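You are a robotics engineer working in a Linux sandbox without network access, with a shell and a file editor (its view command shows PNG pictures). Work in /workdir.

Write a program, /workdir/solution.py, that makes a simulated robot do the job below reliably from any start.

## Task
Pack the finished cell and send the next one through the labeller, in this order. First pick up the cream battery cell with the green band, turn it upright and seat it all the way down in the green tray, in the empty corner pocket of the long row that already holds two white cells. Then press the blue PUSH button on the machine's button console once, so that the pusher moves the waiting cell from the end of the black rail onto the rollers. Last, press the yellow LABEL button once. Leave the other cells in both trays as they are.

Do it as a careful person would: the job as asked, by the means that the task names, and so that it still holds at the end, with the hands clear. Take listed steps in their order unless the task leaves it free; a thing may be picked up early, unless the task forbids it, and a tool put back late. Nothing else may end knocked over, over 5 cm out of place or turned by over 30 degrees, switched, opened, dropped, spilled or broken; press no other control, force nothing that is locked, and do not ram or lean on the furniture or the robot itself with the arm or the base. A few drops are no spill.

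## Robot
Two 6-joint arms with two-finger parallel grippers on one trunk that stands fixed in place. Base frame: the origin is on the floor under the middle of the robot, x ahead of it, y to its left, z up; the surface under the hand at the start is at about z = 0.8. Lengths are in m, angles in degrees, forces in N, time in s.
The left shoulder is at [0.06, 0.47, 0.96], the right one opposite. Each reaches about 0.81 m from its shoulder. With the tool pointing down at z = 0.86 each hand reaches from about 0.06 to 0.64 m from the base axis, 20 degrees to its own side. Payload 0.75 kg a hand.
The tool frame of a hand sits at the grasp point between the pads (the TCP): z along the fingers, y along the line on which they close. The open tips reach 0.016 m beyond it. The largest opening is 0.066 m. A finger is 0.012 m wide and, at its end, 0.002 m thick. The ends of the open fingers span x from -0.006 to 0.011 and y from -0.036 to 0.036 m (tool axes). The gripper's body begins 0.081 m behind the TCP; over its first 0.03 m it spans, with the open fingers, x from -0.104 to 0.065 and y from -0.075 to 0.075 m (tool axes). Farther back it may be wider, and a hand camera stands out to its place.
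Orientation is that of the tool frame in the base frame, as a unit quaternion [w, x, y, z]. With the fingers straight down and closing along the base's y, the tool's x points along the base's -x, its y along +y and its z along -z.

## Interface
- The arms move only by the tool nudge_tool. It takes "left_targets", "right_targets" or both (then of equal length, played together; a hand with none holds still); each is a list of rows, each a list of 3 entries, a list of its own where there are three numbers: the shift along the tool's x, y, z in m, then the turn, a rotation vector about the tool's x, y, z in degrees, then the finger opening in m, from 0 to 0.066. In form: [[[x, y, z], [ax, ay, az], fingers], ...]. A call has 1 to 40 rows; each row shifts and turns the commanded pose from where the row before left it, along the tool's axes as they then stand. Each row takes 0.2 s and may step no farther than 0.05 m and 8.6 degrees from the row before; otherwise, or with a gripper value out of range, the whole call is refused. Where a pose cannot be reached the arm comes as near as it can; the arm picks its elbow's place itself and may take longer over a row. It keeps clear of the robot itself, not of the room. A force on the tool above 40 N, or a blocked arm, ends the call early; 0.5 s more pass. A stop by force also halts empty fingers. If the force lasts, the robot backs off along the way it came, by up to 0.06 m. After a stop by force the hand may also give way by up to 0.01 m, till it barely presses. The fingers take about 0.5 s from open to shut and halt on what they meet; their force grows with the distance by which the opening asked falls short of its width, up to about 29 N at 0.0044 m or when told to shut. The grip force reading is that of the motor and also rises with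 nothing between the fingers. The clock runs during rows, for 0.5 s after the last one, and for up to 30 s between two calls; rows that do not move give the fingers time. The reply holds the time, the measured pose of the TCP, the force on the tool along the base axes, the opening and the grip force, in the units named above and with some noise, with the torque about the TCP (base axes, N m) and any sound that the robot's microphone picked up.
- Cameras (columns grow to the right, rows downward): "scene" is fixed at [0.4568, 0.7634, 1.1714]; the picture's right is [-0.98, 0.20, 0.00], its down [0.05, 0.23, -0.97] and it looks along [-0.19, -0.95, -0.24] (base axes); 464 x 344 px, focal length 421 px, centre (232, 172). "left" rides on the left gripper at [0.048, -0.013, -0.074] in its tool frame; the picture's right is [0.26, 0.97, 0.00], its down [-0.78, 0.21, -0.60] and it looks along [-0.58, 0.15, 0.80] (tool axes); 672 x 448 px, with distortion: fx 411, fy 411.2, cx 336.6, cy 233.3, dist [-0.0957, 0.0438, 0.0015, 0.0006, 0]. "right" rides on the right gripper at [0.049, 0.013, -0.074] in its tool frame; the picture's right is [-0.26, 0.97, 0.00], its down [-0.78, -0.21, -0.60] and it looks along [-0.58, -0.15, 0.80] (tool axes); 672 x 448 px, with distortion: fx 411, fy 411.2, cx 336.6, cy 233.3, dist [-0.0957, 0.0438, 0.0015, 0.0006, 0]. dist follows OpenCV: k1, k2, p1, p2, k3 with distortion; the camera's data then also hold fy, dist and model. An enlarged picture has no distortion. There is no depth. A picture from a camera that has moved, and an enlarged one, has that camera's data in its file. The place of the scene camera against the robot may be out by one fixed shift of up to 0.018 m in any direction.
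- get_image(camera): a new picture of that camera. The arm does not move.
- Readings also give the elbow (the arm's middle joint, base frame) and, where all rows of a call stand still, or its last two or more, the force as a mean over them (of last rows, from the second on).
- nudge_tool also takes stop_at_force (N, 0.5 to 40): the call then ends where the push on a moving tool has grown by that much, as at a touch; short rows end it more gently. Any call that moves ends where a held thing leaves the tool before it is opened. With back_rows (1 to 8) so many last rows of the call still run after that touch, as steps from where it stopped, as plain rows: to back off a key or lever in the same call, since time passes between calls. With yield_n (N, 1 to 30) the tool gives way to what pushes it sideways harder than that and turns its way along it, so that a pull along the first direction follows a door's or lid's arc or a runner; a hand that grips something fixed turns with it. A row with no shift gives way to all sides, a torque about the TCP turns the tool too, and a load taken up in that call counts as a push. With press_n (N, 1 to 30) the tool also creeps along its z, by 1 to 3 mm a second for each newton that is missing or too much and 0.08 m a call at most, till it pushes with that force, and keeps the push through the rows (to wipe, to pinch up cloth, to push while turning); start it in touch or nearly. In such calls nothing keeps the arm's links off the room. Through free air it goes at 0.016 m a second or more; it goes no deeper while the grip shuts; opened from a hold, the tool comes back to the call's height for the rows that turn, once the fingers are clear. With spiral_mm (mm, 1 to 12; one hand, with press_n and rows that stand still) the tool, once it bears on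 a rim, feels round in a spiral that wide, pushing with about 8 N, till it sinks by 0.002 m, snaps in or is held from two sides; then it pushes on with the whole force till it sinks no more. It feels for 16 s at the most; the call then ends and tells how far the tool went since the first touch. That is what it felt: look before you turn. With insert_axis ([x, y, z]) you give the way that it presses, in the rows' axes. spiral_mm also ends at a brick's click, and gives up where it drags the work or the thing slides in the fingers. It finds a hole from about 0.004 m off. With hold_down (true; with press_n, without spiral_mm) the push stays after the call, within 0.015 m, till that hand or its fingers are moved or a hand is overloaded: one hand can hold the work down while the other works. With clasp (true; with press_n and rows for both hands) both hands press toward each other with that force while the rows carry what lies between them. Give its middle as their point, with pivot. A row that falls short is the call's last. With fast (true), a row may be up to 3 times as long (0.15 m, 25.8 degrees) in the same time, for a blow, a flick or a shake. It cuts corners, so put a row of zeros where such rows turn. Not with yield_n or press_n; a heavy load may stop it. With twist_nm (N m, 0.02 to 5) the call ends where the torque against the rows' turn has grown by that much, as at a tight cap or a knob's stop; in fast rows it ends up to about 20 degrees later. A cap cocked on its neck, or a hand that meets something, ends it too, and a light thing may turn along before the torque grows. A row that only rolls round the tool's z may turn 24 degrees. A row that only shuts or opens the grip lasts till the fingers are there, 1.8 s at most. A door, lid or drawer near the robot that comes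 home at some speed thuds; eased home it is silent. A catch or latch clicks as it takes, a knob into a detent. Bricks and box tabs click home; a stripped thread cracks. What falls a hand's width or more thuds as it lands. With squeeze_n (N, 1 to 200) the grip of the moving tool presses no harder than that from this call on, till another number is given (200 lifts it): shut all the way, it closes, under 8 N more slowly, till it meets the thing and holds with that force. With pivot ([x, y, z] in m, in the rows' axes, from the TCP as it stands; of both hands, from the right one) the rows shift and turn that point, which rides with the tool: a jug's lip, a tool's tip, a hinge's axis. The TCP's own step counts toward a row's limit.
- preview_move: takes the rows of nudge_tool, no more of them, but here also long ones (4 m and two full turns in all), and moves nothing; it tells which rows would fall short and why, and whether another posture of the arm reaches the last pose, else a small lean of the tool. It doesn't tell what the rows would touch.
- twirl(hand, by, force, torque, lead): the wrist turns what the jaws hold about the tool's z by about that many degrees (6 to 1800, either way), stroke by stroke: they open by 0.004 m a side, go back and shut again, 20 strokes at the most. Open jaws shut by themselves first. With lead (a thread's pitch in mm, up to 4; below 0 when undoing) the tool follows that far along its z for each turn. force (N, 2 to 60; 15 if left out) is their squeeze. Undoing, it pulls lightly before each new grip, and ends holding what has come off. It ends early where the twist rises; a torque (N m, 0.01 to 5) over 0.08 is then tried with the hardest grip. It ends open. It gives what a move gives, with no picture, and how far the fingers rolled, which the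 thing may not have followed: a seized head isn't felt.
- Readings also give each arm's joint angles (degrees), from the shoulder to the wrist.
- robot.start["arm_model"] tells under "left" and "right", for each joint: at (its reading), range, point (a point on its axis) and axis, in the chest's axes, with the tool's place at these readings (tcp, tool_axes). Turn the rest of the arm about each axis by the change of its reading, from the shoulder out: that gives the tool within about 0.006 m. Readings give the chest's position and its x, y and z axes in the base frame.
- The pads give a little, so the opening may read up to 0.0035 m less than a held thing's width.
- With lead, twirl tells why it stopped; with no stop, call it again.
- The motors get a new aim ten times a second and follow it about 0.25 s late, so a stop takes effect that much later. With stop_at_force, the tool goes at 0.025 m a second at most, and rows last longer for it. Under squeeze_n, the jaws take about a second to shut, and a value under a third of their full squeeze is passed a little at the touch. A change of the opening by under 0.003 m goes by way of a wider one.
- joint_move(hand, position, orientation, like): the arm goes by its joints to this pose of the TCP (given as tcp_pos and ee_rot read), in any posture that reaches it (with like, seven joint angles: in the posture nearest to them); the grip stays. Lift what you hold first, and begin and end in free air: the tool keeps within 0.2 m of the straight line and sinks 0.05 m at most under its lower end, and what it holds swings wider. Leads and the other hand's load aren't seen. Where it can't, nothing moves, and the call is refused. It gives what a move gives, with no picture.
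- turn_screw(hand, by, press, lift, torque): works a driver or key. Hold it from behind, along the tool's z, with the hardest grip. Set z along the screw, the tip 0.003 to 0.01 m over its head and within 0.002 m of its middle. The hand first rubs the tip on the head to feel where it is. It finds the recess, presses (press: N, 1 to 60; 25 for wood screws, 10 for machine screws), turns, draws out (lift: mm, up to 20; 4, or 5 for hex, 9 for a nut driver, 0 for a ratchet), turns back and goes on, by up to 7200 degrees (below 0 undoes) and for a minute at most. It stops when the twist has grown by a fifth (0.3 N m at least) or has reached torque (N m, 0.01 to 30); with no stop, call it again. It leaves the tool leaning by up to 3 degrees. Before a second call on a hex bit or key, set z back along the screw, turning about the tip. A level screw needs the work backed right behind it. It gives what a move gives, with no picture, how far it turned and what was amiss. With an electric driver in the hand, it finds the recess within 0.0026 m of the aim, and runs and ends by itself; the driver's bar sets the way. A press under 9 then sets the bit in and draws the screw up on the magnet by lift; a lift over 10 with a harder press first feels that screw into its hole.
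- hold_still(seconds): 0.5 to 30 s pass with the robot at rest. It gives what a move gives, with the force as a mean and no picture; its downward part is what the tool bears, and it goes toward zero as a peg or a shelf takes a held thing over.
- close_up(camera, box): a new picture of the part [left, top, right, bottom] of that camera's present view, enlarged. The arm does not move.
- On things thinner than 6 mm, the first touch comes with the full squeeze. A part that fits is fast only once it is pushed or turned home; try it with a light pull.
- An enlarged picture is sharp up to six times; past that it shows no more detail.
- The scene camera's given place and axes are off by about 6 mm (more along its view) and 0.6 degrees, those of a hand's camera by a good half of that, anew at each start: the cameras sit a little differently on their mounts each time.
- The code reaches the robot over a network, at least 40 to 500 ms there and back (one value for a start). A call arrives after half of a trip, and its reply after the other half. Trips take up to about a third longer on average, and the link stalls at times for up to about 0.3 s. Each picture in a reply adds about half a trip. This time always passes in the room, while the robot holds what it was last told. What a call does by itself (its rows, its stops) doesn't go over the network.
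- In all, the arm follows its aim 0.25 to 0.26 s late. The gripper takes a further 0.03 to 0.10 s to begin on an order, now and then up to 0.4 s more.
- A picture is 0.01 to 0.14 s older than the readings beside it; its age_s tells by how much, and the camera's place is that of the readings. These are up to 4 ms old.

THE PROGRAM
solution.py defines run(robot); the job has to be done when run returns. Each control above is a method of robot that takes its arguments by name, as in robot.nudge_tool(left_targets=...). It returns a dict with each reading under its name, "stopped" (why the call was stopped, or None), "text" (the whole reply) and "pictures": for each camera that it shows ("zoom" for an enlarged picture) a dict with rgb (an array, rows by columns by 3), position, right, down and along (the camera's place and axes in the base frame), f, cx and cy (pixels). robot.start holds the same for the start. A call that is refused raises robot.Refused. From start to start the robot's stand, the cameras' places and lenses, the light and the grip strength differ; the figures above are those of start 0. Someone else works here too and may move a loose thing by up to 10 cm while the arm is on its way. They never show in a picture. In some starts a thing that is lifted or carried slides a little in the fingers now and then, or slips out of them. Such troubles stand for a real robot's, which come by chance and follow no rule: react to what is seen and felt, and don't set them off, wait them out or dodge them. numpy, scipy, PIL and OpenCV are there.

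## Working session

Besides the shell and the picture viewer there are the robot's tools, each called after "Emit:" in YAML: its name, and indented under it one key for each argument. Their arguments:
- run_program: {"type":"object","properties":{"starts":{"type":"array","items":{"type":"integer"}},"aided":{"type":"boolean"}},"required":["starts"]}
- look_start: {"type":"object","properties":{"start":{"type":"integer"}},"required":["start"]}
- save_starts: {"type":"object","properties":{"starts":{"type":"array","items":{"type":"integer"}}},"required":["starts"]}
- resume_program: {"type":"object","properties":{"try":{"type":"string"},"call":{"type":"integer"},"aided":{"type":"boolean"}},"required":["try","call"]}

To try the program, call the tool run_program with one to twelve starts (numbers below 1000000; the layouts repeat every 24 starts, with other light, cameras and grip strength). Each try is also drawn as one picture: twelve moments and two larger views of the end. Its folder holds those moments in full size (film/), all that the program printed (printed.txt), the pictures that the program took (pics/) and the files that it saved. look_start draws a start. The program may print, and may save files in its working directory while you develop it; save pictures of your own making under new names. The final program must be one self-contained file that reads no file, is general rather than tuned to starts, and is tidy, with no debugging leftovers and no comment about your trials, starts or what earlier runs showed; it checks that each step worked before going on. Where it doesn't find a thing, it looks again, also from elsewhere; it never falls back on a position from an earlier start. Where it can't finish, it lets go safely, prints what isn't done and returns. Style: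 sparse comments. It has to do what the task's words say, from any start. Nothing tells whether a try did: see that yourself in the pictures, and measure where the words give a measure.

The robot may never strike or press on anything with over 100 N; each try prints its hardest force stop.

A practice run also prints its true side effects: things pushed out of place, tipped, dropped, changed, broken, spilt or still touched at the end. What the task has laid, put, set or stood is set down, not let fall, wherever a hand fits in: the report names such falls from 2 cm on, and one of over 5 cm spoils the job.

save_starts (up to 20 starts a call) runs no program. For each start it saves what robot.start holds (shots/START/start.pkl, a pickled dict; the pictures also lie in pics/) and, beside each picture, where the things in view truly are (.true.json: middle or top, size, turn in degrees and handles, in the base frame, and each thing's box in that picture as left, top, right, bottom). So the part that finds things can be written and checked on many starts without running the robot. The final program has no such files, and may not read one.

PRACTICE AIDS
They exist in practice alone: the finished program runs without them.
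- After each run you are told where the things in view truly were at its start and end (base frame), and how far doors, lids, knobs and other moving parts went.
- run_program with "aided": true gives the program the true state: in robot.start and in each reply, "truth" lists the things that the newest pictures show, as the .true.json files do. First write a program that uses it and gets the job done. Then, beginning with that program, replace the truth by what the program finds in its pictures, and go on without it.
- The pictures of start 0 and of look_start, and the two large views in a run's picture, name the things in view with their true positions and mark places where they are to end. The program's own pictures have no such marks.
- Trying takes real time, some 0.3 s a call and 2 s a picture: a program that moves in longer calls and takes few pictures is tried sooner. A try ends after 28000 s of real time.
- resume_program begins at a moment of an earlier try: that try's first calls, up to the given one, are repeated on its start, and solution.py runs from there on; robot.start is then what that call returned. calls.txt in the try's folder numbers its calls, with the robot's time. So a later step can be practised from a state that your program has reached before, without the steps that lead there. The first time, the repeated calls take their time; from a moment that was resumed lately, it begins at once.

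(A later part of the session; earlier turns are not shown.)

Emit:
run_program:
  starts: [12,13,14,15,16,17,18,19]
  aided: true

```text
start 12: the program ran to its end; ended at 250 s after 104 calls; force stops 0; side effects: none; picture: runs/031_start12/film.png
truly, at the start (base frame, m): labelled cell middle [0.38, 0.095, 0.811], turned 0.0 degrees; green finished tray pocket two top [0.371, -0.033, 0.803], turned -180.0 degrees; blue push button middle [0.517, -0.069, 0.857], slid to -0.0 (shut 0.0, open 0.003); yellow label button middle [0.517, -0.109, 0.857], slid to -0.0 (shut 0.0, open 0.003); stock cell middle [0.371, -0.147, 0.838], turned -90.0 degrees; stock cell middle [0.409, -0.147, 0.838], turned -90.0 degrees; red emergency stop middle [0.517, -0.242, 0.877], slid to 0.0 (shut 0.0, open 0.006); stock cell middle [0.371, -0.109, 0.838], turned -90.0 degrees; black reset button middle [0.517, -0.189, 0.857], slid to -0.0 (shut 0.0, open 0.003); green cycle button middle [0.517, -0.149, 0.857], slid to -0.0 (shut 0.0, open 0.003); green finished tray middle [0.39, -0.09, 0.813], turned -180.0 degrees; red main switch middle [0.571, -0.242, 0.862], turned to 90.0 degrees (shut 0.0, open 90.0); white feed button middle [0.517, -0.029, 0.857], slid to -0.0 (shut 0.0, open 0.003); new cell middle [0.519, 0.053, 0.838], turned -61.0 degrees; new cell middle [0.519, 0.091, 0.838], turned -99.0 degrees; new cell middle [0.519, 0.129, 0.838], turned 94.0 degrees
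truly, at the end (base frame, m): labelled cell middle [0.373, -0.033, 0.838], turned 89.0 degrees; green finished tray pocket two top [0.372, -0.032, 0.803], turned 180.0 degrees; blue push button middle [0.517, -0.069, 0.857], slid to -0.0 (shut 0.0, open 0.003); yellow label button middle [0.517, -0.109, 0.857], slid to -0.0 (shut 0.0, open 0.003); stock cell middle [0.371, -0.146, 0.838], turned -90.0 degrees; stock cell middle [0.409, -0.147, 0.838], turned -90.0 degrees; stock cell middle [0.372, -0.108, 0.838], turned -90.0 degrees; red emergency stop middle [0.517, -0.242, 0.877], slid to 0.0 (shut 0.0, open 0.006); black reset button middle [0.517, -0.189, 0.857], slid to -0.0 (shut 0.0, open 0.003); green finished tray middle [0.391, -0.09, 0.813], turned 180.0 degrees; green cycle button middle [0.517, -0.149, 0.857], slid to -0.0 (shut 0.0, open 0.003)
truly, parts that move: blue push button slides from 0 (shut) to 3 (open) mm: -0 at the start, -0 to 3 on the way, -0 at the end; yellow label button slides from 0 (shut) to 3 (open) mm: -0 at the start, -0 to 3 on the way, -0 at the end; red emergency stop slides from 0 (shut) to 6 (open) mm: 0 at the start, 0 to 0 on the way, 0 at the end; black reset button slides from 0 (shut) to 3 (open) mm: -0 at the start, -0 to -0 on the way, -0 at the end; green cycle button slides from 0 (shut) to 3 (open) mm: -0 at the start, -0 to -0 on the way, -0 at the end; red main switch turns from 0 (shut) to 90 (open) degrees: 90 at the start, 90 to 90 on the way, 90 at the end; white feed button slides from 0 (shut) to 3 (open) mm: -0 at the start, -0 to -0 on the way, -0 at the end; tester contact pin slides from 0 (shut) to 4 (open) mm: -0 at the start, -0 to -0 on the way, -0 at the end
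cpu 18 heard [(85, 'click'), (100, 'click')] {'pick': 1, 'feel_in': 2, 'lay_down': 0, 'recover': 0, 'back_away': 0, 'EXC': 0}

start 13: the program ran to its end; ended at 272 s after 92 calls; force stops 0; side effects: none; picture: runs/031_start13/film.png
truly, at the start (base frame, m): labelled cell middle [0.38, 0.145, 0.811], turned 0.0 degrees; green finished tray pocket two top [0.371, 0.017, 0.803], turned 180.0 degrees; blue push button middle [0.517, -0.019, 0.857], slid to -0.0 (shut 0.0, open 0.003); yellow label button middle [0.517, -0.059, 0.857], slid to -0.0 (shut 0.0, open 0.003); stock cell middle [0.371, -0.097, 0.838], turned -90.0 degrees; stock cell middle [0.371, -0.059, 0.838], turned -90.0 degrees; stock cell middle [0.409, -0.097, 0.838], turned -90.0 degrees; green finished tray middle [0.39, -0.04, 0.813], turned 180.0 degrees; red emergency stop middle [0.517, -0.192, 0.877], slid to 0.0 (shut 0.0, open 0.006); green cycle button middle [0.517, -0.099, 0.857], slid to -0.0 (shut 0.0, open 0.003); white feed button middle [0.517, 0.021, 0.857], slid to -0.0 (shut 0.0, open 0.003); black reset button middle [0.517, -0.139, 0.857], slid to -0.0 (shut 0.0, open 0.003); new cell middle [0.519, 0.103, 0.838], turned -61.0 degrees; new cell middle [0.519, 0.141, 0.838], turned -99.0 degrees; new cell middle [0.519, 0.179, 0.838], turned 94.0 degrees; new cell middle [0.519, 0.217, 0.838], turned -111.0 degrees
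truly, at the end (base frame, m): labelled cell middle [0.371, 0.018, 0.838], turned 102.0 degrees; green finished tray pocket two top [0.371, 0.017, 0.803], turned -180.0 degrees; blue push button middle [0.517, -0.019, 0.857], slid to -0.0 (shut 0.0, open 0.003); yellow label button middle [0.517, -0.059, 0.857], slid to -0.0 (shut 0.0, open 0.003); stock cell middle [0.371, -0.097, 0.838], turned -90.0 degrees; red emergency stop middle [0.517, -0.192, 0.877], slid to 0.0 (shut 0.0, open 0.006); stock cell middle [0.409, -0.097, 0.838], turned -90.0 degrees; stock cell middle [0.371, -0.059, 0.838], turned -90.0 degrees; new cell middle [0.519, 0.217, 0.838], turned -111.0 degrees; cleaning brush middle [0.52, -0.42, 0.817], turned -96.0 degrees; black reset button middle [0.517, -0.139, 0.857], slid to -0.0 (shut 0.0, open 0.003)
truly, parts that move: blue push button slides from 0 (shut) to 3 (open) mm: -0 at the start, -0 to 3 on the way, -0 at the end; yellow label button slides from 0 (shut) to 3 (open) mm: -0 at the start, -0 to 3 on the way, -0 at the end; red emergency stop slides from 0 (shut) to 6 (open) mm: 0 at the start, 0 to 0 on the way, 0 at the end; green cycle button slides from 0 (shut) to 3 (open) mm: -0 at the start, -0 to -0 on the way, -0 at the end; white feed button slides from 0 (shut) to 3 (open) mm: -0 at the start, -0 to -0 on the way, -0 at the end; black reset button slides from 0 (shut) to 3 (open) mm: -0 at the start, -0 to -0 on the way, -0 at the end; red main switch turns from 0 (shut) to 90 (open) degrees: 90 at the start, 90 to 90 on the way, 90 at the end
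cpu 17 heard [(72, 'click'), (88, 'click')] {'pick': 1, 'feel_in': 1, 'lay_down': 0, 'recover': 0, 'back_away': 0, 'EXC': 0}

start 14: the program ran to its end; ended at 423 s after 178 calls; force stops 0; side effects: none; picture: runs/031_start14/film.png
truly, at the start (base frame, m): labelled cell middle [0.38, 0.095, 0.811], turned 0.0 degrees; green finished tray pocket two top [0.371, -0.033, 0.803], turned -180.0 degrees; blue push button middle [0.517, -0.069, 0.857], slid to -0.0 (shut 0.0, open 0.003); yellow label button middle [0.517, -0.109, 0.857], slid to -0.0 (shut 0.0, open 0.003); stock cell middle [0.371, -0.147, 0.838], turned -90.0 degrees; stock cell middle [0.371, -0.109, 0.838], turned -90.0 degrees; stock cell middle [0.409, -0.147, 0.838], turned -90.0 degrees; green finished tray middle [0.39, -0.09, 0.813], turned -180.0 degrees; red emergency stop middle [0.517, -0.242, 0.877], slid to 0.0 (shut 0.0, open 0.006); green cycle button middle [0.517, -0.149, 0.857], slid to -0.0 (shut 0.0, open 0.003); black reset button middle [0.517, -0.189, 0.857], slid to -0.0 (shut 0.0, open 0.003); white feed button middle [0.517, -0.029, 0.857], slid to -0.0 (shut 0.0, open 0.003); new cell middle [0.519, 0.091, 0.838], turned -99.0 degrees; new cell middle [0.519, 0.129, 0.838], turned 94.0 degrees; new cell middle [0.519, 0.053, 0.838], turned -61.0 degrees; red main switch middle [0.571, -0.242, 0.862], turned to 90.0 degrees (shut 0.0, open 90.0)
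truly, at the end (base frame, m): labelled cell middle [0.378, -0.023, 0.838], turned 104.0 degrees; green finished tray pocket two top [0.377, -0.024, 0.803], turned 178.0 degrees; blue push button middle [0.517, -0.069, 0.857], slid to -0.0 (shut 0.0, open 0.003); yellow label button middle [0.517, -0.109, 0.857], slid to -0.0 (shut 0.0, open 0.003); stock cell middle [0.372, -0.138, 0.838], turned -92.0 degrees; stock cell middle [0.41, -0.139, 0.838], turned -92.0 degrees; red emergency stop middle [0.517, -0.242, 0.877], slid to 0.0 (shut 0.0, open 0.006); stock cell middle [0.374, -0.1, 0.838], turned -92.0 degrees; black reset button middle [0.517, -0.189, 0.857], slid to -0.0 (shut 0.0, open 0.003); green finished tray middle [0.394, -0.081, 0.813], turned 178.0 degrees; green cycle button middle [0.517, -0.149, 0.857], slid to -0.0 (shut 0.0, open 0.003); red main switch middle [0.571, -0.242, 0.862], turned to 90.0 degrees (shut 0.0, open 90.0)
truly, parts that move: blue push button slides from 0 (shut) to 3 (open) mm: -0 at the start, -0 to 3 on the way, -0 at the end; yellow label button slides from 0 (shut) to 3 (open) mm: -0 at the start, -0 to 3 on the way, -0 at the end; red emergency stop slides from 0 (shut) to 6 (open) mm: 0 at the start, 0 to 0 on the way, 0 at the end; green cycle button slides from 0 (shut) to 3 (open) mm: -0 at the start, -0 to -0 on the way, -0 at the end; black reset button slides from 0 (shut) to 3 (open) mm: -0 at the start, -0 to -0 on the way, -0 at the end; white feed button slides from 0 (shut) to 3 (open) mm: -0 at the start, -0 to -0 on the way, -0 at the end; red main switch turns from 0 (shut) to 90 (open) degrees: 90 at the start, 90 to 90 on the way, 90 at the end; red tester probe slides from 0 (shut) to 13 (open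) mm: 0 at the start, 0 to 0 on the way, 0 at the end
cpu 24 heard [(155, 'click'), (174, 'click')] {'pick': 1, 'feel_in': 6, 'lay_down': 0, 'recover': 0, 'back_away': 0, 'EXC': 0}

start 15: the program ran to its end; ended at 273 s after 109 calls; force stops 0; side effects: none; picture: runs/031_start15/film.png
truly, at the start (base frame, m): labelled cell middle [0.38, 0.145, 0.811], turned 0.0 degrees; green finished tray pocket two top [0.371, 0.017, 0.803], turned 180.0 degrees; blue push button middle [0.517, -0.019, 0.857], slid to -0.0 (shut 0.0, open 0.003); yellow label button middle [0.517, -0.059, 0.857], slid to -0.0 (shut 0.0, open 0.003); stock cell middle [0.371, -0.097, 0.838], turned -90.0 degrees; stock cell middle [0.371, -0.059, 0.838], turned -90.0 degrees; stock cell middle [0.409, -0.097, 0.838], turned -90.0 degrees; green finished tray middle [0.39, -0.04, 0.813], turned 180.0 degrees; white feed button middle [0.517, 0.021, 0.857], slid to -0.0 (shut 0.0, open 0.003); red emergency stop middle [0.517, -0.192, 0.877], slid to 0.0 (shut 0.0, open 0.006); new cell middle [0.519, 0.103, 0.838], turned -61.0 degrees; black reset button middle [0.517, -0.139, 0.857], slid to -0.0 (shut 0.0, open 0.003); green cycle button middle [0.517, -0.099, 0.857], slid to -0.0 (shut 0.0, open 0.003); new cell middle [0.519, 0.141, 0.838], turned -99.0 degrees; new cell middle [0.519, 0.179, 0.838], turned 94.0 degrees; new cell middle [0.519, 0.217, 0.838], turned -111.0 degrees
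truly, at the end (base frame, m): labelled cell middle [0.372, 0.017, 0.838], turned 19.0 degrees; green finished tray pocket two top [0.371, 0.018, 0.803], turned 180.0 degrees; blue push button middle [0.517, -0.019, 0.857], slid to -0.0 (shut 0.0, open 0.003); yellow label button middle [0.517, -0.059, 0.857], slid to -0.0 (shut 0.0, open 0.003); stock cell middle [0.371, -0.096, 0.838], turned -90.0 degrees; red emergency stop middle [0.517, -0.192, 0.877], slid to 0.0 (shut 0.0, open 0.006); stock cell middle [0.409, -0.096, 0.838], turned -90.0 degrees; stock cell middle [0.371, -0.058, 0.838], turned -90.0 degrees; new cell middle [0.519, 0.217, 0.838], turned -111.0 degrees; black reset button middle [0.517, -0.139, 0.857], slid to -0.0 (shut 0.0, open 0.003); new cell middle [0.519, 0.179, 0.838], turned 94.0 degrees
truly, parts that move: blue push button slides from 0 (shut) to 3 (open) mm: -0 at the start, -0 to 3 on the way, -0 at the end; yellow label button slides from 0 (shut) to 3 (open) mm: -0 at the start, -0 to 3 on the way, -0 at the end; white feed button slides from 0 (shut) to 3 (open) mm: -0 at the start, -0 to -0 on the way, -0 at the end; red emergency stop slides from 0 (shut) to 6 (open) mm: 0 at the start, 0 to 0 on the way, 0 at the end; black reset button slides from 0 (shut) to 3 (open) mm: -0 at the start, -0 to -0 on the way, -0 at the end; green cycle button slides from 0 (shut) to 3 (open) mm: -0 at the start, -0 to -0 on the way, -0 at the end; red main switch turns from 0 (shut) to 90 (open) degrees: 90 at the start, 90 to 90 on the way, 90 at the end; red tester probe slides from 0 (shut) to 13 (open) mm: 0 at the start, 0 to 0 on the way, 0 at the end
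cpu 19 heard [(92, 'click'), (105, 'click')] {'pick': 1, 'feel_in': 2, 'lay_down': 0, 'recover': 0, 'back_away': 0, 'EXC': 0}

start 16: the program ran to its end; ended at 274 s after 131 calls; force stops 0; side effects: none; picture: runs/031_start16/film.png
truly, at the start (base frame, m): labelled cell middle [0.38, 0.095, 0.811], turned 0.0 degrees; green finished tray pocket two top [0.371, -0.033, 0.803], turned 180.0 degrees; blue push button middle [0.517, -0.069, 0.857], slid to -0.0 (shut 0.0, open 0.003); yellow label button middle [0.517, -0.109, 0.857], slid to -0.0 (shut 0.0, open 0.003); stock cell middle [0.371, -0.109, 0.838], turned -90.0 degrees; stock cell middle [0.371, -0.147, 0.838], turned -90.0 degrees; stock cell middle [0.409, -0.147, 0.838], turned -90.0 degrees; green finished tray middle [0.39, -0.09, 0.813], turned 180.0 degrees; green cycle button middle [0.517, -0.149, 0.857], slid to -0.0 (shut 0.0, open 0.003); white feed button middle [0.517, -0.029, 0.857], slid to -0.0 (shut 0.0, open 0.003); new cell middle [0.519, 0.053, 0.838], turned -61.0 degrees; new cell middle [0.519, 0.091, 0.838], turned -99.0 degrees; black reset button middle [0.517, -0.189, 0.857], slid to -0.0 (shut 0.0, open 0.003); red emergency stop middle [0.517, -0.242, 0.877], slid to 0.0 (shut 0.0, open 0.006); new cell middle [0.519, 0.129, 0.838], turned 94.0 degrees; new cell middle [0.519, 0.167, 0.838], turned -111.0 degrees
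truly, at the end (base frame, m): labelled cell middle [0.375, -0.028, 0.838], turned 101.0 degrees; green finished tray pocket two top [0.374, -0.028, 0.803], turned 179.0 degrees; blue push button middle [0.517, -0.069, 0.857], slid to -0.0 (shut 0.0, open 0.003); yellow label button middle [0.517, -0.109, 0.857], slid to -0.0 (shut 0.0, open 0.003); stock cell middle [0.372, -0.142, 0.838], turned -91.0 degrees; stock cell middle [0.41, -0.143, 0.838], turned -91.0 degrees; red emergency stop middle [0.517, -0.242, 0.877], slid to 0.0 (shut 0.0, open 0.006); stock cell middle [0.372, -0.104, 0.838], turned -91.0 degrees; black reset button middle [0.517, -0.189, 0.857], slid to -0.0 (shut 0.0, open 0.003); green finished tray middle [0.392, -0.085, 0.813], turned 179.0 degrees; green cycle button middle [0.517, -0.149, 0.857], slid to -0.0 (shut 0.0, open 0.003); red main switch middle [0.571, -0.242, 0.862], turned to 90.0 degrees (shut 0.0, open 90.0); cleaning brush middle [0.52, -0.47, 0.817], turned -96.0 degrees
truly, parts that move: blue push button slides from 0 (shut) to 3 (open) mm: -0 at the start, -0 to 3 on the way, -0 at the end; yellow label button slides from 0 (shut) to 3 (open) mm: -0 at the start, -0 to 3 on the way, -0 at the end; green cycle button slides from 0 (shut) to 3 (open) mm: -0 at the start, -0 to -0 on the way, -0 at the end; white feed button slides from 0 (shut) to 3 (open) mm: -0 at the start, -0 to -0 on the way, -0 at the end; black reset button slides from 0 (shut) to 3 (open) mm: -0 at the start, -0 to -0 on the way, -0 at the end; red emergency stop slides from 0 (shut) to 6 (open) mm: 0 at the start, 0 to 0 on the way, 0 at the end; red main switch turns from 0 (shut) to 90 (open) degrees: 90 at the start, 90 to 90 on the way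, 90 at the end
cpu 19 heard [(111, 'click'), (127, 'click')] {'pick': 1, 'feel_in': 4, 'lay_down': 0, 'recover': 0, 'back_away': 0, 'EXC': 0}

start 17: the program ran to its end; ended at 237 s after 90 calls; force stops 0; side effects: none; picture: runs/031_start17/film.png
truly, at the start (base frame, m): labelled cell middle [0.38, 0.145, 0.811], turned 0.0 degrees; green finished tray pocket two top [0.371, 0.017, 0.803], turned 180.0 degrees; blue push button middle [0.517, -0.019, 0.857], slid to -0.0 (shut 0.0, open 0.003); yellow label button middle [0.517, -0.059, 0.857], slid to -0.0 (shut 0.0, open 0.003); stock cell middle [0.371, -0.097, 0.838], turned -90.0 degrees; stock cell middle [0.371, -0.059, 0.838], turned -90.0 degrees; stock cell middle [0.409, -0.097, 0.838], turned -90.0 degrees; green finished tray middle [0.39, -0.04, 0.813], turned 180.0 degrees; red emergency stop middle [0.517, -0.192, 0.877], slid to 0.0 (shut 0.0, open 0.006); green cycle button middle [0.517, -0.099, 0.857], slid to -0.0 (shut 0.0, open 0.003); white feed button middle [0.517, 0.021, 0.857], slid to -0.0 (shut 0.0, open 0.003); black reset button middle [0.517, -0.139, 0.857], slid to -0.0 (shut 0.0, open 0.003); new cell middle [0.519, 0.103, 0.838], turned -61.0 degrees; new cell middle [0.519, 0.141, 0.838], turned -99.0 degrees; new cell middle [0.519, 0.179, 0.838], turned 94.0 degrees; new cell middle [0.519, 0.217, 0.838], turned -111.0 degrees
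truly, at the end (base frame, m): labelled cell middle [0.372, 0.015, 0.838], turned 21.0 degrees; green finished tray pocket two top [0.371, 0.017, 0.803], turned 180.0 degrees; blue push button middle [0.517, -0.019, 0.857], slid to -0.0 (shut 0.0, open 0.003); yellow label button middle [0.517, -0.059, 0.857], slid to -0.0 (shut 0.0, open 0.003); stock cell middle [0.371, -0.097, 0.838], turned -90.0 degrees; red emergency stop middle [0.517, -0.192, 0.877], slid to 0.0 (shut 0.0, open 0.006); stock cell middle [0.409, -0.098, 0.838], turned -90.0 degrees; stock cell middle [0.371, -0.059, 0.838], turned -90.0 degrees; cleaning brush middle [0.52, -0.42, 0.817], turned -96.0 degrees; new cell middle [0.519, 0.217, 0.838], turned -111.0 degrees; black reset button middle [0.517, -0.139, 0.857], slid to -0.0 (shut 0.0, open 0.003); new cell middle [0.519, 0.179, 0.838], turned 94.0 degrees
truly, parts that move: blue push button slides from 0 (shut) to 3 (open) mm: -0 at the start, -0 to 3 on the way, -0 at the end; yellow label button slides from 0 (shut) to 3 (open) mm: -0 at the start, -0 to 3 on the way, -0 at the end; red emergency stop slides from 0 (shut) to 6 (open) mm: 0 at the start, 0 to 0 on the way, 0 at the end; green cycle button slides from 0 (shut) to 3 (open) mm: -0 at the start, -0 to -0 on the way, -0 at the end; white feed button slides from 0 (shut) to 3 (open) mm: -0 at the start, -0 to -0 on the way, -0 at the end; black reset button slides from 0 (shut) to 3 (open) mm: -0 at the start, -0 to -0 on the way, -0 at the end; red main switch turns from 0 (shut) to 90 (open) degrees: 90 at the start, 90 to 90 on the way, 90 at the end; red tester probe slides from 0 (shut) to 13 (open) mm: 0 at the start, 0 to 0 on the way, 0 at the end
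cpu 18 heard [(71, 'click'), (86, 'click')] {'pick': 1, 'feel_in': 1, 'lay_down': 0, 'recover': 0, 'back_away': 0, 'EXC': 0}

start 18: the program ran to its end; ended at 227 s after 88 calls; force stops 0; side effects: none; picture: runs/031_start18/film.png
truly, at the start (base frame, m): labelled cell middle [0.38, 0.095, 0.811], turned 0.0 degrees; green finished tray pocket two top [0.371, -0.033, 0.803], turned 180.0 degrees; blue push button middle [0.517, -0.069, 0.857], slid to -0.0 (shut 0.0, open 0.003); yellow label button middle [0.517, -0.109, 0.857], slid to -0.0 (shut 0.0, open 0.003); stock cell middle [0.371, -0.109, 0.838], turned -90.0 degrees; stock cell middle [0.371, -0.147, 0.838], turned -90.0 degrees; stock cell middle [0.409, -0.147, 0.838], turned -90.0 degrees; green finished tray middle [0.39, -0.09, 0.813], turned 180.0 degrees; green cycle button middle [0.517, -0.149, 0.857], slid to -0.0 (shut 0.0, open 0.003); black reset button middle [0.517, -0.189, 0.857], slid to -0.0 (shut 0.0, open 0.003); red emergency stop middle [0.517, -0.242, 0.877], slid to 0.0 (shut 0.0, open 0.006); white feed button middle [0.517, -0.029, 0.857], slid to -0.0 (shut 0.0, open 0.003); new cell middle [0.519, 0.053, 0.838], turned -61.0 degrees; new cell middle [0.519, 0.091, 0.838], turned -99.0 degrees; new cell middle [0.519, 0.129, 0.838], turned 94.0 degrees; new cell middle [0.519, 0.167, 0.838], turned -111.0 degrees
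truly, at the end (base frame, m): labelled cell middle [0.37, -0.034, 0.838], turned 88.0 degrees; green finished tray pocket two top [0.37, -0.034, 0.803], turned -179.0 degrees; blue push button middle [0.517, -0.069, 0.857], slid to -0.0 (shut 0.0, open 0.003); yellow label button middle [0.517, -0.109, 0.857], slid to -0.0 (shut 0.0, open 0.003); stock cell middle [0.371, -0.148, 0.838], turned -89.0 degrees; stock cell middle [0.409, -0.148, 0.838], turned -89.0 degrees; red emergency stop middle [0.517, -0.242, 0.877], slid to 0.0 (shut 0.0, open 0.006); stock cell middle [0.37, -0.11, 0.838], turned -89.0 degrees; black reset button middle [0.517, -0.189, 0.857], slid to -0.0 (shut 0.0, open 0.003); green finished tray middle [0.389, -0.091, 0.813], turned -179.0 degrees; green cycle button middle [0.517, -0.149, 0.857], slid to -0.0 (shut 0.0, open 0.003); red main switch middle [0.571, -0.242, 0.862], turned to 90.0 degrees (shut 0.0, open 90.0)
truly, parts that move: blue push button slides from 0 (shut) to 3 (open) mm: -0 at the start, -0 to 3 on the way, -0 at the end; yellow label button slides from 0 (shut) to 3 (open) mm: -0 at the start, -0 to 3 on the way, -0 at the end; green cycle button slides from 0 (shut) to 3 (open) mm: -0 at the start, -0 to -0 on the way, -0 at the end; black reset button slides from 0 (shut) to 3 (open) mm: -0 at the start, -0 to -0 on the way, -0 at the end; red emergency stop slides from 0 (shut) to 6 (open) mm: 0 at the start, 0 to 0 on the way, 0 at the end; white feed button slides from 0 (shut) to 3 (open) mm: -0 at the start, -0 to -0 on the way, -0 at the end; red main switch turns from 0 (shut) to 90 (open) degrees: 90 at the start, 90 to 90 on the way, 90 at the end
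cpu 17 heard [(67, 'click'), (84, 'click')] {'pick': 1, 'feel_in': 1, 'lay_down': 0, 'recover': 0, 'back_away': 0, 'EXC': 0}

start 19: the program ran to its end; ended at 316 s after 136 calls; force stops 3, the hardest at 40 N; side effects: none; picture: runs/031_start19/film.png
truly, at the start (base frame, m): labelled cell middle [0.38, 0.145, 0.811], turned 0.0 degrees; green finished tray pocket two top [0.371, 0.017, 0.803], turned 180.0 degrees; blue push button middle [0.517, -0.019, 0.857], slid to -0.0 (shut 0.0, open 0.003); yellow label button middle [0.517, -0.059, 0.857], slid to -0.0 (shut 0.0, open 0.003); stock cell middle [0.371, -0.097, 0.838], turned -90.0 degrees; stock cell middle [0.371, -0.059, 0.838], turned -90.0 degrees; stock cell middle [0.409, -0.097, 0.838], turned -90.0 degrees; green finished tray middle [0.39, -0.04, 0.813], turned 180.0 degrees; green cycle button middle [0.517, -0.099, 0.857], slid to -0.0 (shut 0.0, open 0.003); red emergency stop middle [0.517, -0.192, 0.877], slid to 0.0 (shut 0.0, open 0.006); black reset button middle [0.517, -0.139, 0.857], slid to -0.0 (shut 0.0, open 0.003); white feed button middle [0.517, 0.021, 0.857], slid to -0.0 (shut 0.0, open 0.003); new cell middle [0.519, 0.103, 0.838], turned -61.0 degrees; new cell middle [0.519, 0.141, 0.838], turned -99.0 degrees; new cell middle [0.519, 0.179, 0.838], turned 94.0 degrees; new cell middle [0.519, 0.217, 0.838], turned -111.0 degrees
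truly, at the end (base frame, m): labelled cell middle [0.375, 0.025, 0.838], turned 141.0 degrees; green finished tray pocket two top [0.375, 0.024, 0.803], turned 178.0 degrees; blue push button middle [0.517, -0.019, 0.857], slid to -0.0 (shut 0.0, open 0.003); yellow label button middle [0.517, -0.059, 0.857], slid to -0.0 (shut 0.0, open 0.003); stock cell middle [0.372, -0.09, 0.838], turned -92.0 degrees; red emergency stop middle [0.517, -0.192, 0.877], slid to 0.0 (shut 0.0, open 0.006); stock cell middle [0.41, -0.091, 0.838], turned -92.0 degrees; stock cell middle [0.373, -0.052, 0.838], turned -92.0 degrees; black reset button middle [0.517, -0.139, 0.857], slid to -0.0 (shut 0.0, open 0.003)
truly, parts that move: blue push button slides from 0 (shut) to 3 (open) mm: -0 at the start, -0 to 3 on the way, -0 at the end; yellow label button slides from 0 (shut) to 3 (open) mm: -0 at the start, -0 to 3 on the way, -0 at the end; green cycle button slides from 0 (shut) to 3 (open) mm: -0 at the start, -0 to -0 on the way, -0 at the end; red emergency stop slides from 0 (shut) to 6 (open) mm: 0 at the start, 0 to 0 on the way, 0 at the end; black reset button slides from 0 (shut) to 3 (open) mm: -0 at the start, -0 to -0 on the way, -0 at the end; white feed button slides from 0 (shut) to 3 (open) mm: -0 at the start, -0 to -0 on the way, -0 at the end; red main switch turns from 0 (shut) to 90 (open) degrees: 90 at the start, 90 to 90 on the way, 90 at the end
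cpu 22 heard [(117, 'click'), (132, 'click')] {'pick': 1, 'feel_in': 3, 'lay_down': 0, 'recover': 3, 'back_away': 0, 'EXC': 3}
```

```bash
cd /workdir && for s in 14 16; do echo == $s; grep -vE "note_c|gauge" runs/031_start$s/trace.txt | awk '/ step_down /{printf "%s ", substr($0,index($0,"["));next}{print ""; print}' | grep -v '^$' | cut -c1-330 | head -42; done
```

```text
== 14
23 t94 survey  [array([ 0. ,  0.1, -0.1, -0.3, -0. ,  0.2]), array([-0. ,  0. ,  0.1, -0.3, -0.1,  0. ])] n 8 1 cost 16.4 tray [391.2 -90.1 826. ] con [520.6 -69.8 861. ] -1.4
37 t132 pick True right [ 53.  48.  66.  30.  41. -56.] 0.0201 ([0.38, 0.093, 0.818], 3.0, 89)
41 t144 find_tray_again True [392.2 -89.8 826.4]
41 t144 bring True [ 73.  49.  62. -53.  87. -65.] foot-rim [-1.  -0.1 10.2] tilt [0.4 0.2] ([0.37, -0.033, 0.871], 92.0, 0)
[-1.4  1.7  3.3] [-1.9  1.2 -0.4] [-0.9 -1.1 -0.2] [-0.8 -1.3 -0.9] [ 0.  -1.1 -0.8] [ 1.4 -0.5 -1. ] [ 2.3 -0.3 -0.7] [ 4.2  0.3 -1. ] [ 3.6  0.1 -1.1] 
50 t164 feel_in  foot-rim [ 3.4  5.1 -1.1] tilt [-0.3  0.1] ([0.376, -0.026, 0.861], 92.0, 1)
51 t164 find_tray_again True [393.5 -86.4 826.3]
54 t170 find_tray_again True [393.  -86.3 825.5]
54 t170 bring True [ 73.  44.  71. -57.  78. -66.] foot-rim [ 0.3  2.5 15.7] tilt [-0.1 -0.1] ([0.373, -0.027, 0.876], 102.0, 1)
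[ 0.9  0.2 12.2] [ 1.2  0.4 12.1] [ 1.5  0.8 10.4] [1.1 0.2 7.7] [ 0.  -0.4  3.9] [-0.3 -0.7  3.3] [-1.  -0.8  2.2] [2.8 0.4 0.3] [ 1.4 -0.4  0.1] [ 0.3 -0.6 -0.1] [-0.3 -0.8  0.1] [-0.6 -0.8  0.1] [-1.  -0.7 -0. ] [-1.2 -0.8  0.1] [-1.7 -1.1 -0.1] 
69 t200 feel_in  foot-rim [ 0.4  0.8 -0.1] tilt [-0.2  0.5] ([0.374, -0.026, 0.861], 102.0, 1)
70 t200 find_tray_again True [393.3 -85.8 825.8]
73 t206 find_tray_again True [393.6 -85.7 825.5]
73 t206 bring True [ 72.  50.  59. -54.  89. -66.] foot-rim [ 2.7  1.6 17.5] tilt [-0.3 -0.7] ([0.375, -0.028, 0.878], 92.0, 1)
[ 2.4 -2.2 13. ] [ 1.  -1.3 11. ] [-0.2 -1.2  8.3] [0.6 0.4 4.8] [0.4 0.6 3.3] [-0.4 -0.6  1.2] [-1.2 -0.7 -1.8] [-0.   0.3  0.5] [-0.5  0.7  0.1] [-1.   0.6 -0. ] [-0.6 -0.2  0.1] [-1.  -0.3  0.1] [-1.2 -0.6 -0.2] [-1.5 -0.6 -0.2] 
87 t234 feel_in  foot-rim [-0.9  1.8 -0.2] tilt [ 0.1 -0.4] ([0.374, -0.026, 0.861], 92.0, 1)
88 t234 find_tray_again True [393.6 -85.6 825.6]
91 t239 find_tray_again True [393.6 -85.8 826.4]
91 t239 bring True [ 72.  51.  58. -54.  89. -67.] foot-rim [ 2.5  2.2 10.9] tilt [-0.1 -0.2] ([0.375, -0.027, 0.872], 92.0, 1)
[2.5 1.3 8.1] [2.4 1.1 8.3] [-0.8 -0.1  4. ] [-0.1 -0.9  4.6] [ 1.1 -0.6  1.4] [-0.1  0.4 -0.4] [-1.4  0.   0.3] [-1.6 -0.5 -1.2] [-1.2 -0.2 -1.1] [-1.2 -0.2 -1.1] [-1.5 -0.1 -1.1] [-1.8  0.1 -1. ] [-2.2  0.1 -1. ] 
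104 t266 feel_in  foot-rim [ 1.1 -0.4 -1. ] tilt [-0.1  0.6] ([0.376, -0.028, 0.861], 92.0, 1)
105 t266 find_tray_again True [394.5 -84.  826.6]
108 t273 find_tray_again True [394.6 -84.  825.9]
108 t273 bring True [ 73.  45.  69. -58.  79. -68.] foot-rim [ 2.9  0.2 12.5] tilt [-0.3  0.6] ([0.377, -0.026, 0.873], 102.0, 1)
[ 0.1 -4.9  8.2] [ 0.2 -3.1  6.9] [ 0.2 -1.1  6.3] [ 1.4 -0.3  5.6] [0.7 0.1 3.7] [-0.2  0.2  1.5] [-0.1  0.4 -0. ] [-0.7  0.1 -0.1] [-0.9 -0.3 -0.2] [-0.9 -0.6 -0.2] [-1.  -0.6 -0.2] [-0.6 -0.7 -0.3] [ 0.1 -0.4 -0. ] [-0.1 -0.6 -0.1] 
122 t301 feel_in  foot-rim [-0.8  3.4 -0.1] tilt [-1.   1.2] ([0.375, -0.021, 0.861], 103.0, 2)
123 t301 find_tray_again True [394.8 -83.6 825.9]
126 t307 find_tray_again True [394.8 -83.7 826. ]
126 t307 bring True [ 73.  45.  69. -58.  78. -67.] foot-rim [ 1.   2.9 11.7] tilt [-0.2 -0.2] ([0.376, -0.024, 0.872], 102.0, 1)
[1.5 1.  8.2] [ 0.8 -0.6  5.8] [ 0.7 -0.2  4.4] [ 0.  -0.4  1.9] [-0.1 -0.4  0.9] [-1.1 -0.8  0.3] [-2.6  0.2 -2.9] [-2.7 -0.7 -7. ] [-0.7 -0.8 12.2] [-0.4 -0.5  7.6] [ 0.4 -0.4  2.4] [ 1.2 -1.  -0.4] [ 1.8 -1.  -0.5] 
139 t334 feel_in  foot-rim [  0.7   1.8 -23.5] tilt [-0.8  1.4] ([0.377, -0.022, 0.838], 104.0, 2)
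140 t334 find_tray_again True [395.9 -81.2 826.4]
143 t344 seat True
144 t344 find_tray_again True [395.8 -81.1 826. ]
144 t344 find_cell 
144 t344 pack 
[ 0.8 -0.7 10.5] [-0.3  0.2  7.7] [0.3 0.3 7.4] [0.6 0.3 4.2] [-0.2  0.3  1.7] [0.2 0.9 0.1] 
156 t373 aim_and_poke  right [41. 36. 72. -0. 42.  1.] 1
158 t380 press  clicks [0, 1]
[ 2.2  0.1 12.9] [ 1.5  0.1 14.8] [ 1.2  0.2 15.1] [ 0.4  0.6 13. ] [-1.2 -0.3  7.9] [-1.2 -1.1  3.4] [-1.1  0.3  2.2] [-0.4  0.7 -0.3] 
175 t410 aim_and_poke  right [38. 31. 82.  2. 35. -4.] 2
177 t417 press  clicks [0, 2]
== 16
20 t73 survey  [array([-0. ,  0. , -0.2,  0.8, -0.5,  2.3]), array([-0.2, -0.1,  0.3, -0.6,  0.3,  0.6])] n 7 1 cost 12.7 tray [390.8 -92.  826. ] con [519.9 -71.9 861. ] -1.7
31 t94 pick True right [ 53.  48.  65.  31.  42. -56.] 0.0203 ([0.381, 0.095, 0.821], 2.0, 89)
35 t106 find_tray_again True [391.9 -91.  827.7]
35 t106 bring True [ 73.  49.  62. -54.  88. -65.] foot-rim [ 1.  -0.3 10.5] tilt [0.  0.1] ([0.371, -0.033, 0.872], 92.0, 1)
[-1.9 -0.1  3.1] [-1.1 -0.5  0. ] [-0.4 -0.8 -0.8] [-0.3 -1.1 -0.7] [-0.3 -1.1 -0.7] [-0.5 -1.1 -1. ] [ 0.1 -0.8 -0.9] [ 0.5  0.  -0.8] [ 0.1  0.1 -0.8] 
44 t122 feel_in  foot-rim [ 1.4  2.1 -0.8] tilt [-0.2  0.7] ([0.373, -0.029, 0.861], 92.0, 1)
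45 t122 find_tray_again True [392.8 -88.  828.2]
48 t127 find_tray_again True [392.6 -88.2 827.7]
48 t127 bring True [ 73.  44.  71. -57.  78. -67.] foot-rim [ 3.2  2.2 13.1] tilt [-0.1  0.2] ([0.375, -0.028, 0.874], 101.0, 1)
[ 2.9 -1.8 10.1] [ 3.2 -0.1 10.6] [2.  0.8 9.3] [1.4 0.3 7.8] [-1.2 -0.2  3.8] [-0.4  0.2  3.3] [-0.2  0.1  1.1] [ 0.4  0.4 -0.2] [ 0.3  0.4 -0.2] [-0.2  0.4 -0.7] [-0.3  0.2 -0.7] [ 0.2  0.7 -0.9] [ 0.1  0.7 -0.9] [-0.3  0.7 -0.9] [-0.1  0.4 -0.7] 
63 t152 feel_in  foot-rim [ 0.   2.9 -0.7] tilt [-0.2  0.4] ([0.373, -0.025, 0.861], 102.0, 1)
64 t152 find_tray_again True [392.8 -87.9 828. ]
67 t156 find_tray_again True [392.7 -87.9 827.7]
67 t156 bring True [ 73.  44.  71. -57.  78. -67.] foot-rim [ 1.4  3.8 13.5] tilt [-0.1 -0. ] ([0.373, -0.026, 0.875], 102.0, 1)
[ 4.1  1.2 12.3] [2.6 1.3 8.7] [0.1 0.1 6.6] [-0.7 -1.5  4.5] [ 0.5 -1.2  3.1] [ 0.8 -0.3  1.4] [ 0.1 -0.  -0.4] [-0.4  0.2 -0.2] [ 0.  -1.  -1.1] [-0.3 -0.9 -1.1] [-0.7 -0.9 -1. ] [-0.5 -0.8 -0.9] [-1.1 -0.8 -1. ] [-1.4 -0.8 -0.9] 
81 t180 feel_in  foot-rim [ 1.   0.7 -0.9] tilt [-0.2  0.6] ([0.375, -0.027, 0.861], 102.0, 1)
82 t180 find_tray_again True [393.2 -86.7 826.9]
85 t184 find_tray_again True [393.  -86.9 826.9]
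85 t184 bring True [ 73.  44.  71. -57.  78. -67.] foot-rim [-0.1 -0.1  9.6] tilt [0.5 0.4] ([0.373, -0.029, 0.87], 101.0, 1)
[-0.9  1.3  2.7] [-0.3  0.3  2.8] [0.4 0.7 1.6] [ 0.8 -0.4 -0.2] [-0.2 -0.6 -1.5] [-0.6 -1.3 -5.6] [-1.5 -1.  11.2] [-1.7 -1.5  3.4] [-1.7 -1.6  0.4] [-0.5 -1.9  0.1] 
95 t202 feel_in  foot-rim [  0.3  -0.7 -22.9] tilt [0.2 1.5] ([0.375, -0.027, 0.838], 101.0, 2)
96 t202 find_tray_again True [393.6 -86.  827. ]
99 t210 seat True
100 t210 find_tray_again True [393.6 -86.3 827.2]
100 t210 find_cell 
100 t210 pack 
[ 0.6  0.4 12.5] [-0.5  1.6  7.9] [-0.7  0.8  2.8] [-0.6  0.5  1.9] [-0.3  0.4 -0.1] 
112 t235 aim_and_poke  right [41. 41. 62. -0. 53.  1.] 1
114 t242 press  clicks [0, 1]
[ 0.6 -1.2 12.2] [-0.1 -0.5 10.5] [-0.6  0.3  8.4] [0.2 0.3 7.4] [0.4 0.5 6.4] [ 0.3 -0.1  3.2] [ 0.1 -0.1  2.4] [-0.3 -0.9 -0.1] 
128 t262 aim_and_poke  right [38. 33. 76.  1. 44. -3.] 2
130 t269 press  clicks [0, 2]
```

```bash
cd /workdir && for s in 19; do echo == $s; grep -vE "note_c|gauge" runs/031_start$s/trace.txt | awk '/ step_down /{printf "%s ", substr($0,index($0,"["));next}{print ""; print}' | grep -v '^$' | cut -c1-330 | head -52; done
```

```text
== 19
22 t87 survey  [array([ 1.4,  1.1, -1.4, -3.5, -0.6, -0.7]), array([ 0.3,  0.3, -0. , -1.8, -0.6,  5.2])] n 8 1 cost 28.3 tray [394.1 -40.7 826. ] con [523.2 -21.1 861. ] 0.8
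36 t120 pick True right [ 56.  59.  45.  25.  49. -45.] 0.0199 ([0.379, 0.143, 0.819], 0.0, 89)
38 t129 EXC bring Stopped('stopped in row 35 (right hand): the force on the tool passed its limit at 40 N (the readings are from after the stop); the commanded pose is now the measured one')
39 t132 recover 
41 t135 EXC bring Stopped('stopped in row 7 (right hand): the force on the tool passed its limit at 40 N (the readings are from after the stop); the commanded pose is now the measured one')
42 t138 recover 
44 t141 EXC bring Stopped('stopped in row 6 (right hand): the force on the tool passed its limit at 40 N (the readings are from after the stop); the commanded pose is now the measured one')
45 t144 recover 
48 t151 find_tray_again True [394.5 -39.9 826.3]
50 t154 find_tray_again True [394.6 -39.8 826.2]
50 t154 bring True [ 70.  33.  93. -78.  41. -72.] foot-rim [ 4.1  1.5 15.4] tilt [-0.5 -0.4] ([0.374, 0.018, 0.876], 141.0, 1)
[ 0.3 -1.   9.8] [ 1.6 -0.5 10.1] [ 1.  -0.1  7.8] [ 0.5 -0.   6.7] [-0.2  0.   4.8] [-0.1  0.3  2.4] [-0.8  0.3  0.9] [ 0.1 -0.   0.7] [ 0.4 -0.6 -0.7] [ 0.1 -0.5 -0.6] [ 0.6 -0.4 -0.5] [ 0.8 -0.3 -0.7] [ 0.5 -0.4 -0.8] [-0.  -0.3 -0.8] 
64 t178 feel_in  foot-rim [ 1.6  1.9 -0.8] tilt [-0.7  0.2] ([0.374, 0.02, 0.861], 141.0, 1)
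65 t178 find_tray_again True [395.  -38.1 826.2]
68 t183 find_tray_again True [395.5 -38.2 826. ]
68 t183 bring True [ 70.  33.  92. -78.  41. -73.] foot-rim [ 2.   1.1 12.3] tilt [-0.4  0.1] ([0.373, 0.02, 0.873], 141.0, 1)
[ 1.7 -0.5 10.1] [1.7 0.2 8.3] [-0.4 -0.2  5.2] [-0.5 -0.2  3.3] [-0.8  0.4  0.2] [ 0.5 -1.1  1. ] [-0.9 -0.8 -0.6] [-0.9 -0.9 -0.4] [ 0.  -0.8 -0.4] [-0.1 -0.7 -0.4] [ 0.1 -0.3 -0.4] [ 0.2  0.1 -0.4] 
80 t205 feel_in  foot-rim [ 0.3  3.  -0.4] tilt [-0.5  0.2] ([0.374, 0.023, 0.861], 141.0, 1)
81 t205 find_tray_again True [396.1 -35.  826.1]
84 t210 find_tray_again True [396.4 -35.1 826.3]
84 t210 bring True [ 70.  33.  92. -77.  41. -74.] foot-rim [ 2.  -0.5 13.2] tilt [-0.1  0.2] ([0.375, 0.022, 0.874], 141.0, 1)
[-0.4 -1.8  6.8] [-0.6 -1.2  5.3] [2.3 0.2 4.7] [3.3 0.5 4.8] [2.  0.1 3.6] [ 0.1 -0.2 -1. ] [-1.1 -0.  -1.2] [-0.6  0.1 -4. ] [ 0.1 -0.1 15.7] [-0.6 -0.4 11.4] [ 0.6 -0.3  8. ] [-0.8 -0.8  4. ] [-0.7 -0.   0.3] [ 0.8 -0.1 -0.5] 
98 t236 feel_in  foot-rim [ -1.5   1.9 -23.5] tilt [0.1 1.2] ([0.374, 0.026, 0.838], 141.0, 2)
99 t236 find_tray_again True [396.7 -33.4 826.2]
102 t245 seat True
103 t245 find_tray_again True [397.  -33.  826.1]
103 t245 find_cell 
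103 t245 pack 
[ 0.6 -0.  12.6] [-1.3  0.   8.2] [-0.4  0.2  7.4] [0.6 0.6 5.5] [0.9 0.8 4.4] [0.9 0.3 2. ] [ 0.1  0.3 -0.8] 
118 t276 aim_and_poke  right [45. 41. 65. -2. 39.  6.] 1
120 t284 press  clicks [0, 1]
[ 0.   0.2 10.9] [ 0.3  0.2 10.5] [-0.6  0.4  7.3] [-0.4  0.2  4.9] [-0.2  0.4  2.2] [ 0.2  0.6 -0.1] 
133 t303 aim_and_poke  right [42. 35. 77.  1. 33.  1.] 2
135 t311 press  clicks [0, 2]
```

```bash
cd /workdir && python3 - <<'E'
import pickle, numpy as np
np.set_printoptions(precision=3,suppress=True,linewidth=200)
log=pickle.load(open('runs/031_start19/log.pkl','rb'))
for i in range(35,50):
    n,k,r=log[i]
    if n=='nudge_tool': print(i,len(k['right_targets']),r['right_joint angles'],r['right_tcp_pos'],r['right_force'],r['right_wrist_torque'],bool(r['stopped']))
    else: print(i,n,[ (x['centre'],x['tilt']) for x in r['truth'] if x['name']=='labelled cell'])
E
```

```text
35 4 [55.8, 59.1, 0.0, 45.6, 27.1, 48.3, -52.0] [0.3816, 0.1251, 0.8242] [10.9, 15.4, -0.6] [0.18, -0.05, -0.09] False
36 8 [55.8, 58.3, 0.0, 45.3, 26.6, 50.1, -50.5] [0.3799, 0.1228, 0.8324] [-2.0, -2.4, -10.0] [0.32, -0.14, -0.2] False
37 get_image [([0.379, 0.143, 0.819], 89)]
38 40 [68.7, 58.4, 0.0, 30.5, -30.8, 88.2, -80.7] [0.372, 0.0482, 0.9008] [-9.1, -23.4, -2.8] [0.05, -0.16, 0.04] True
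39 11 [68.6, 60.0, 0.0, 22.2, -30.7, 93.8, -84.3] [0.3721, 0.0487, 0.9269] [4.5, 10.7, 3.9] [-0.18, 0.2, -0.1] False
40 get_image [([0.374, 0.055, 0.907], 26)]
41 29 [70.3, 54.4, 0.0, 35.8, -37.2, 85.7, -80.7] [0.3727, 0.0481, 0.9262] [-11.2, -33.4, -4.6] [0.23, -0.2, 0.18] True
42 11 [70.1, 56.5, 0.0, 26.1, -36.3, 92.0, -85.6] [0.373, 0.0487, 0.9537] [-11.8, -32.4, -5.8] [0.3, -0.24, 0.17] False
43 get_image [([0.377, 0.055, 0.935], 21)]
44 28 [70.7, 54.8, 0.0, 31.7, -39.4, 88.5, -84.4] [0.3756, 0.0484, 0.9493] [-10.3, -28.9, -5.3] [0.23, -0.2, 0.21] True
45 11 [70.7, 59.9, 0.0, 15.3, -39.5, 97.0, -91.6] [0.3757, 0.0501, 0.9814] [-4.8, -14.8, -1.1] [0.33, 0.0, 0.23] False
46 get_image [([0.38, 0.055, 0.963], 19)]
47 29 [70.0, 31.5, 0.0, 93.4, -74.5, 41.4, -78.6] [0.3701, 0.009, 0.898] [0.1, 4.4, 5.5] [-0.2, -0.06, -0.42] False
48 get_image [([0.373, 0.017, 0.879], 1)]
49 5 [70.0, 32.0, 0.0, 93.6, -76.1, 41.3, -77.2] [0.3709, 0.0093, 0.8949] [0.9, 3.1, 4.7] [-0.14, -0.05, -0.35] False
```

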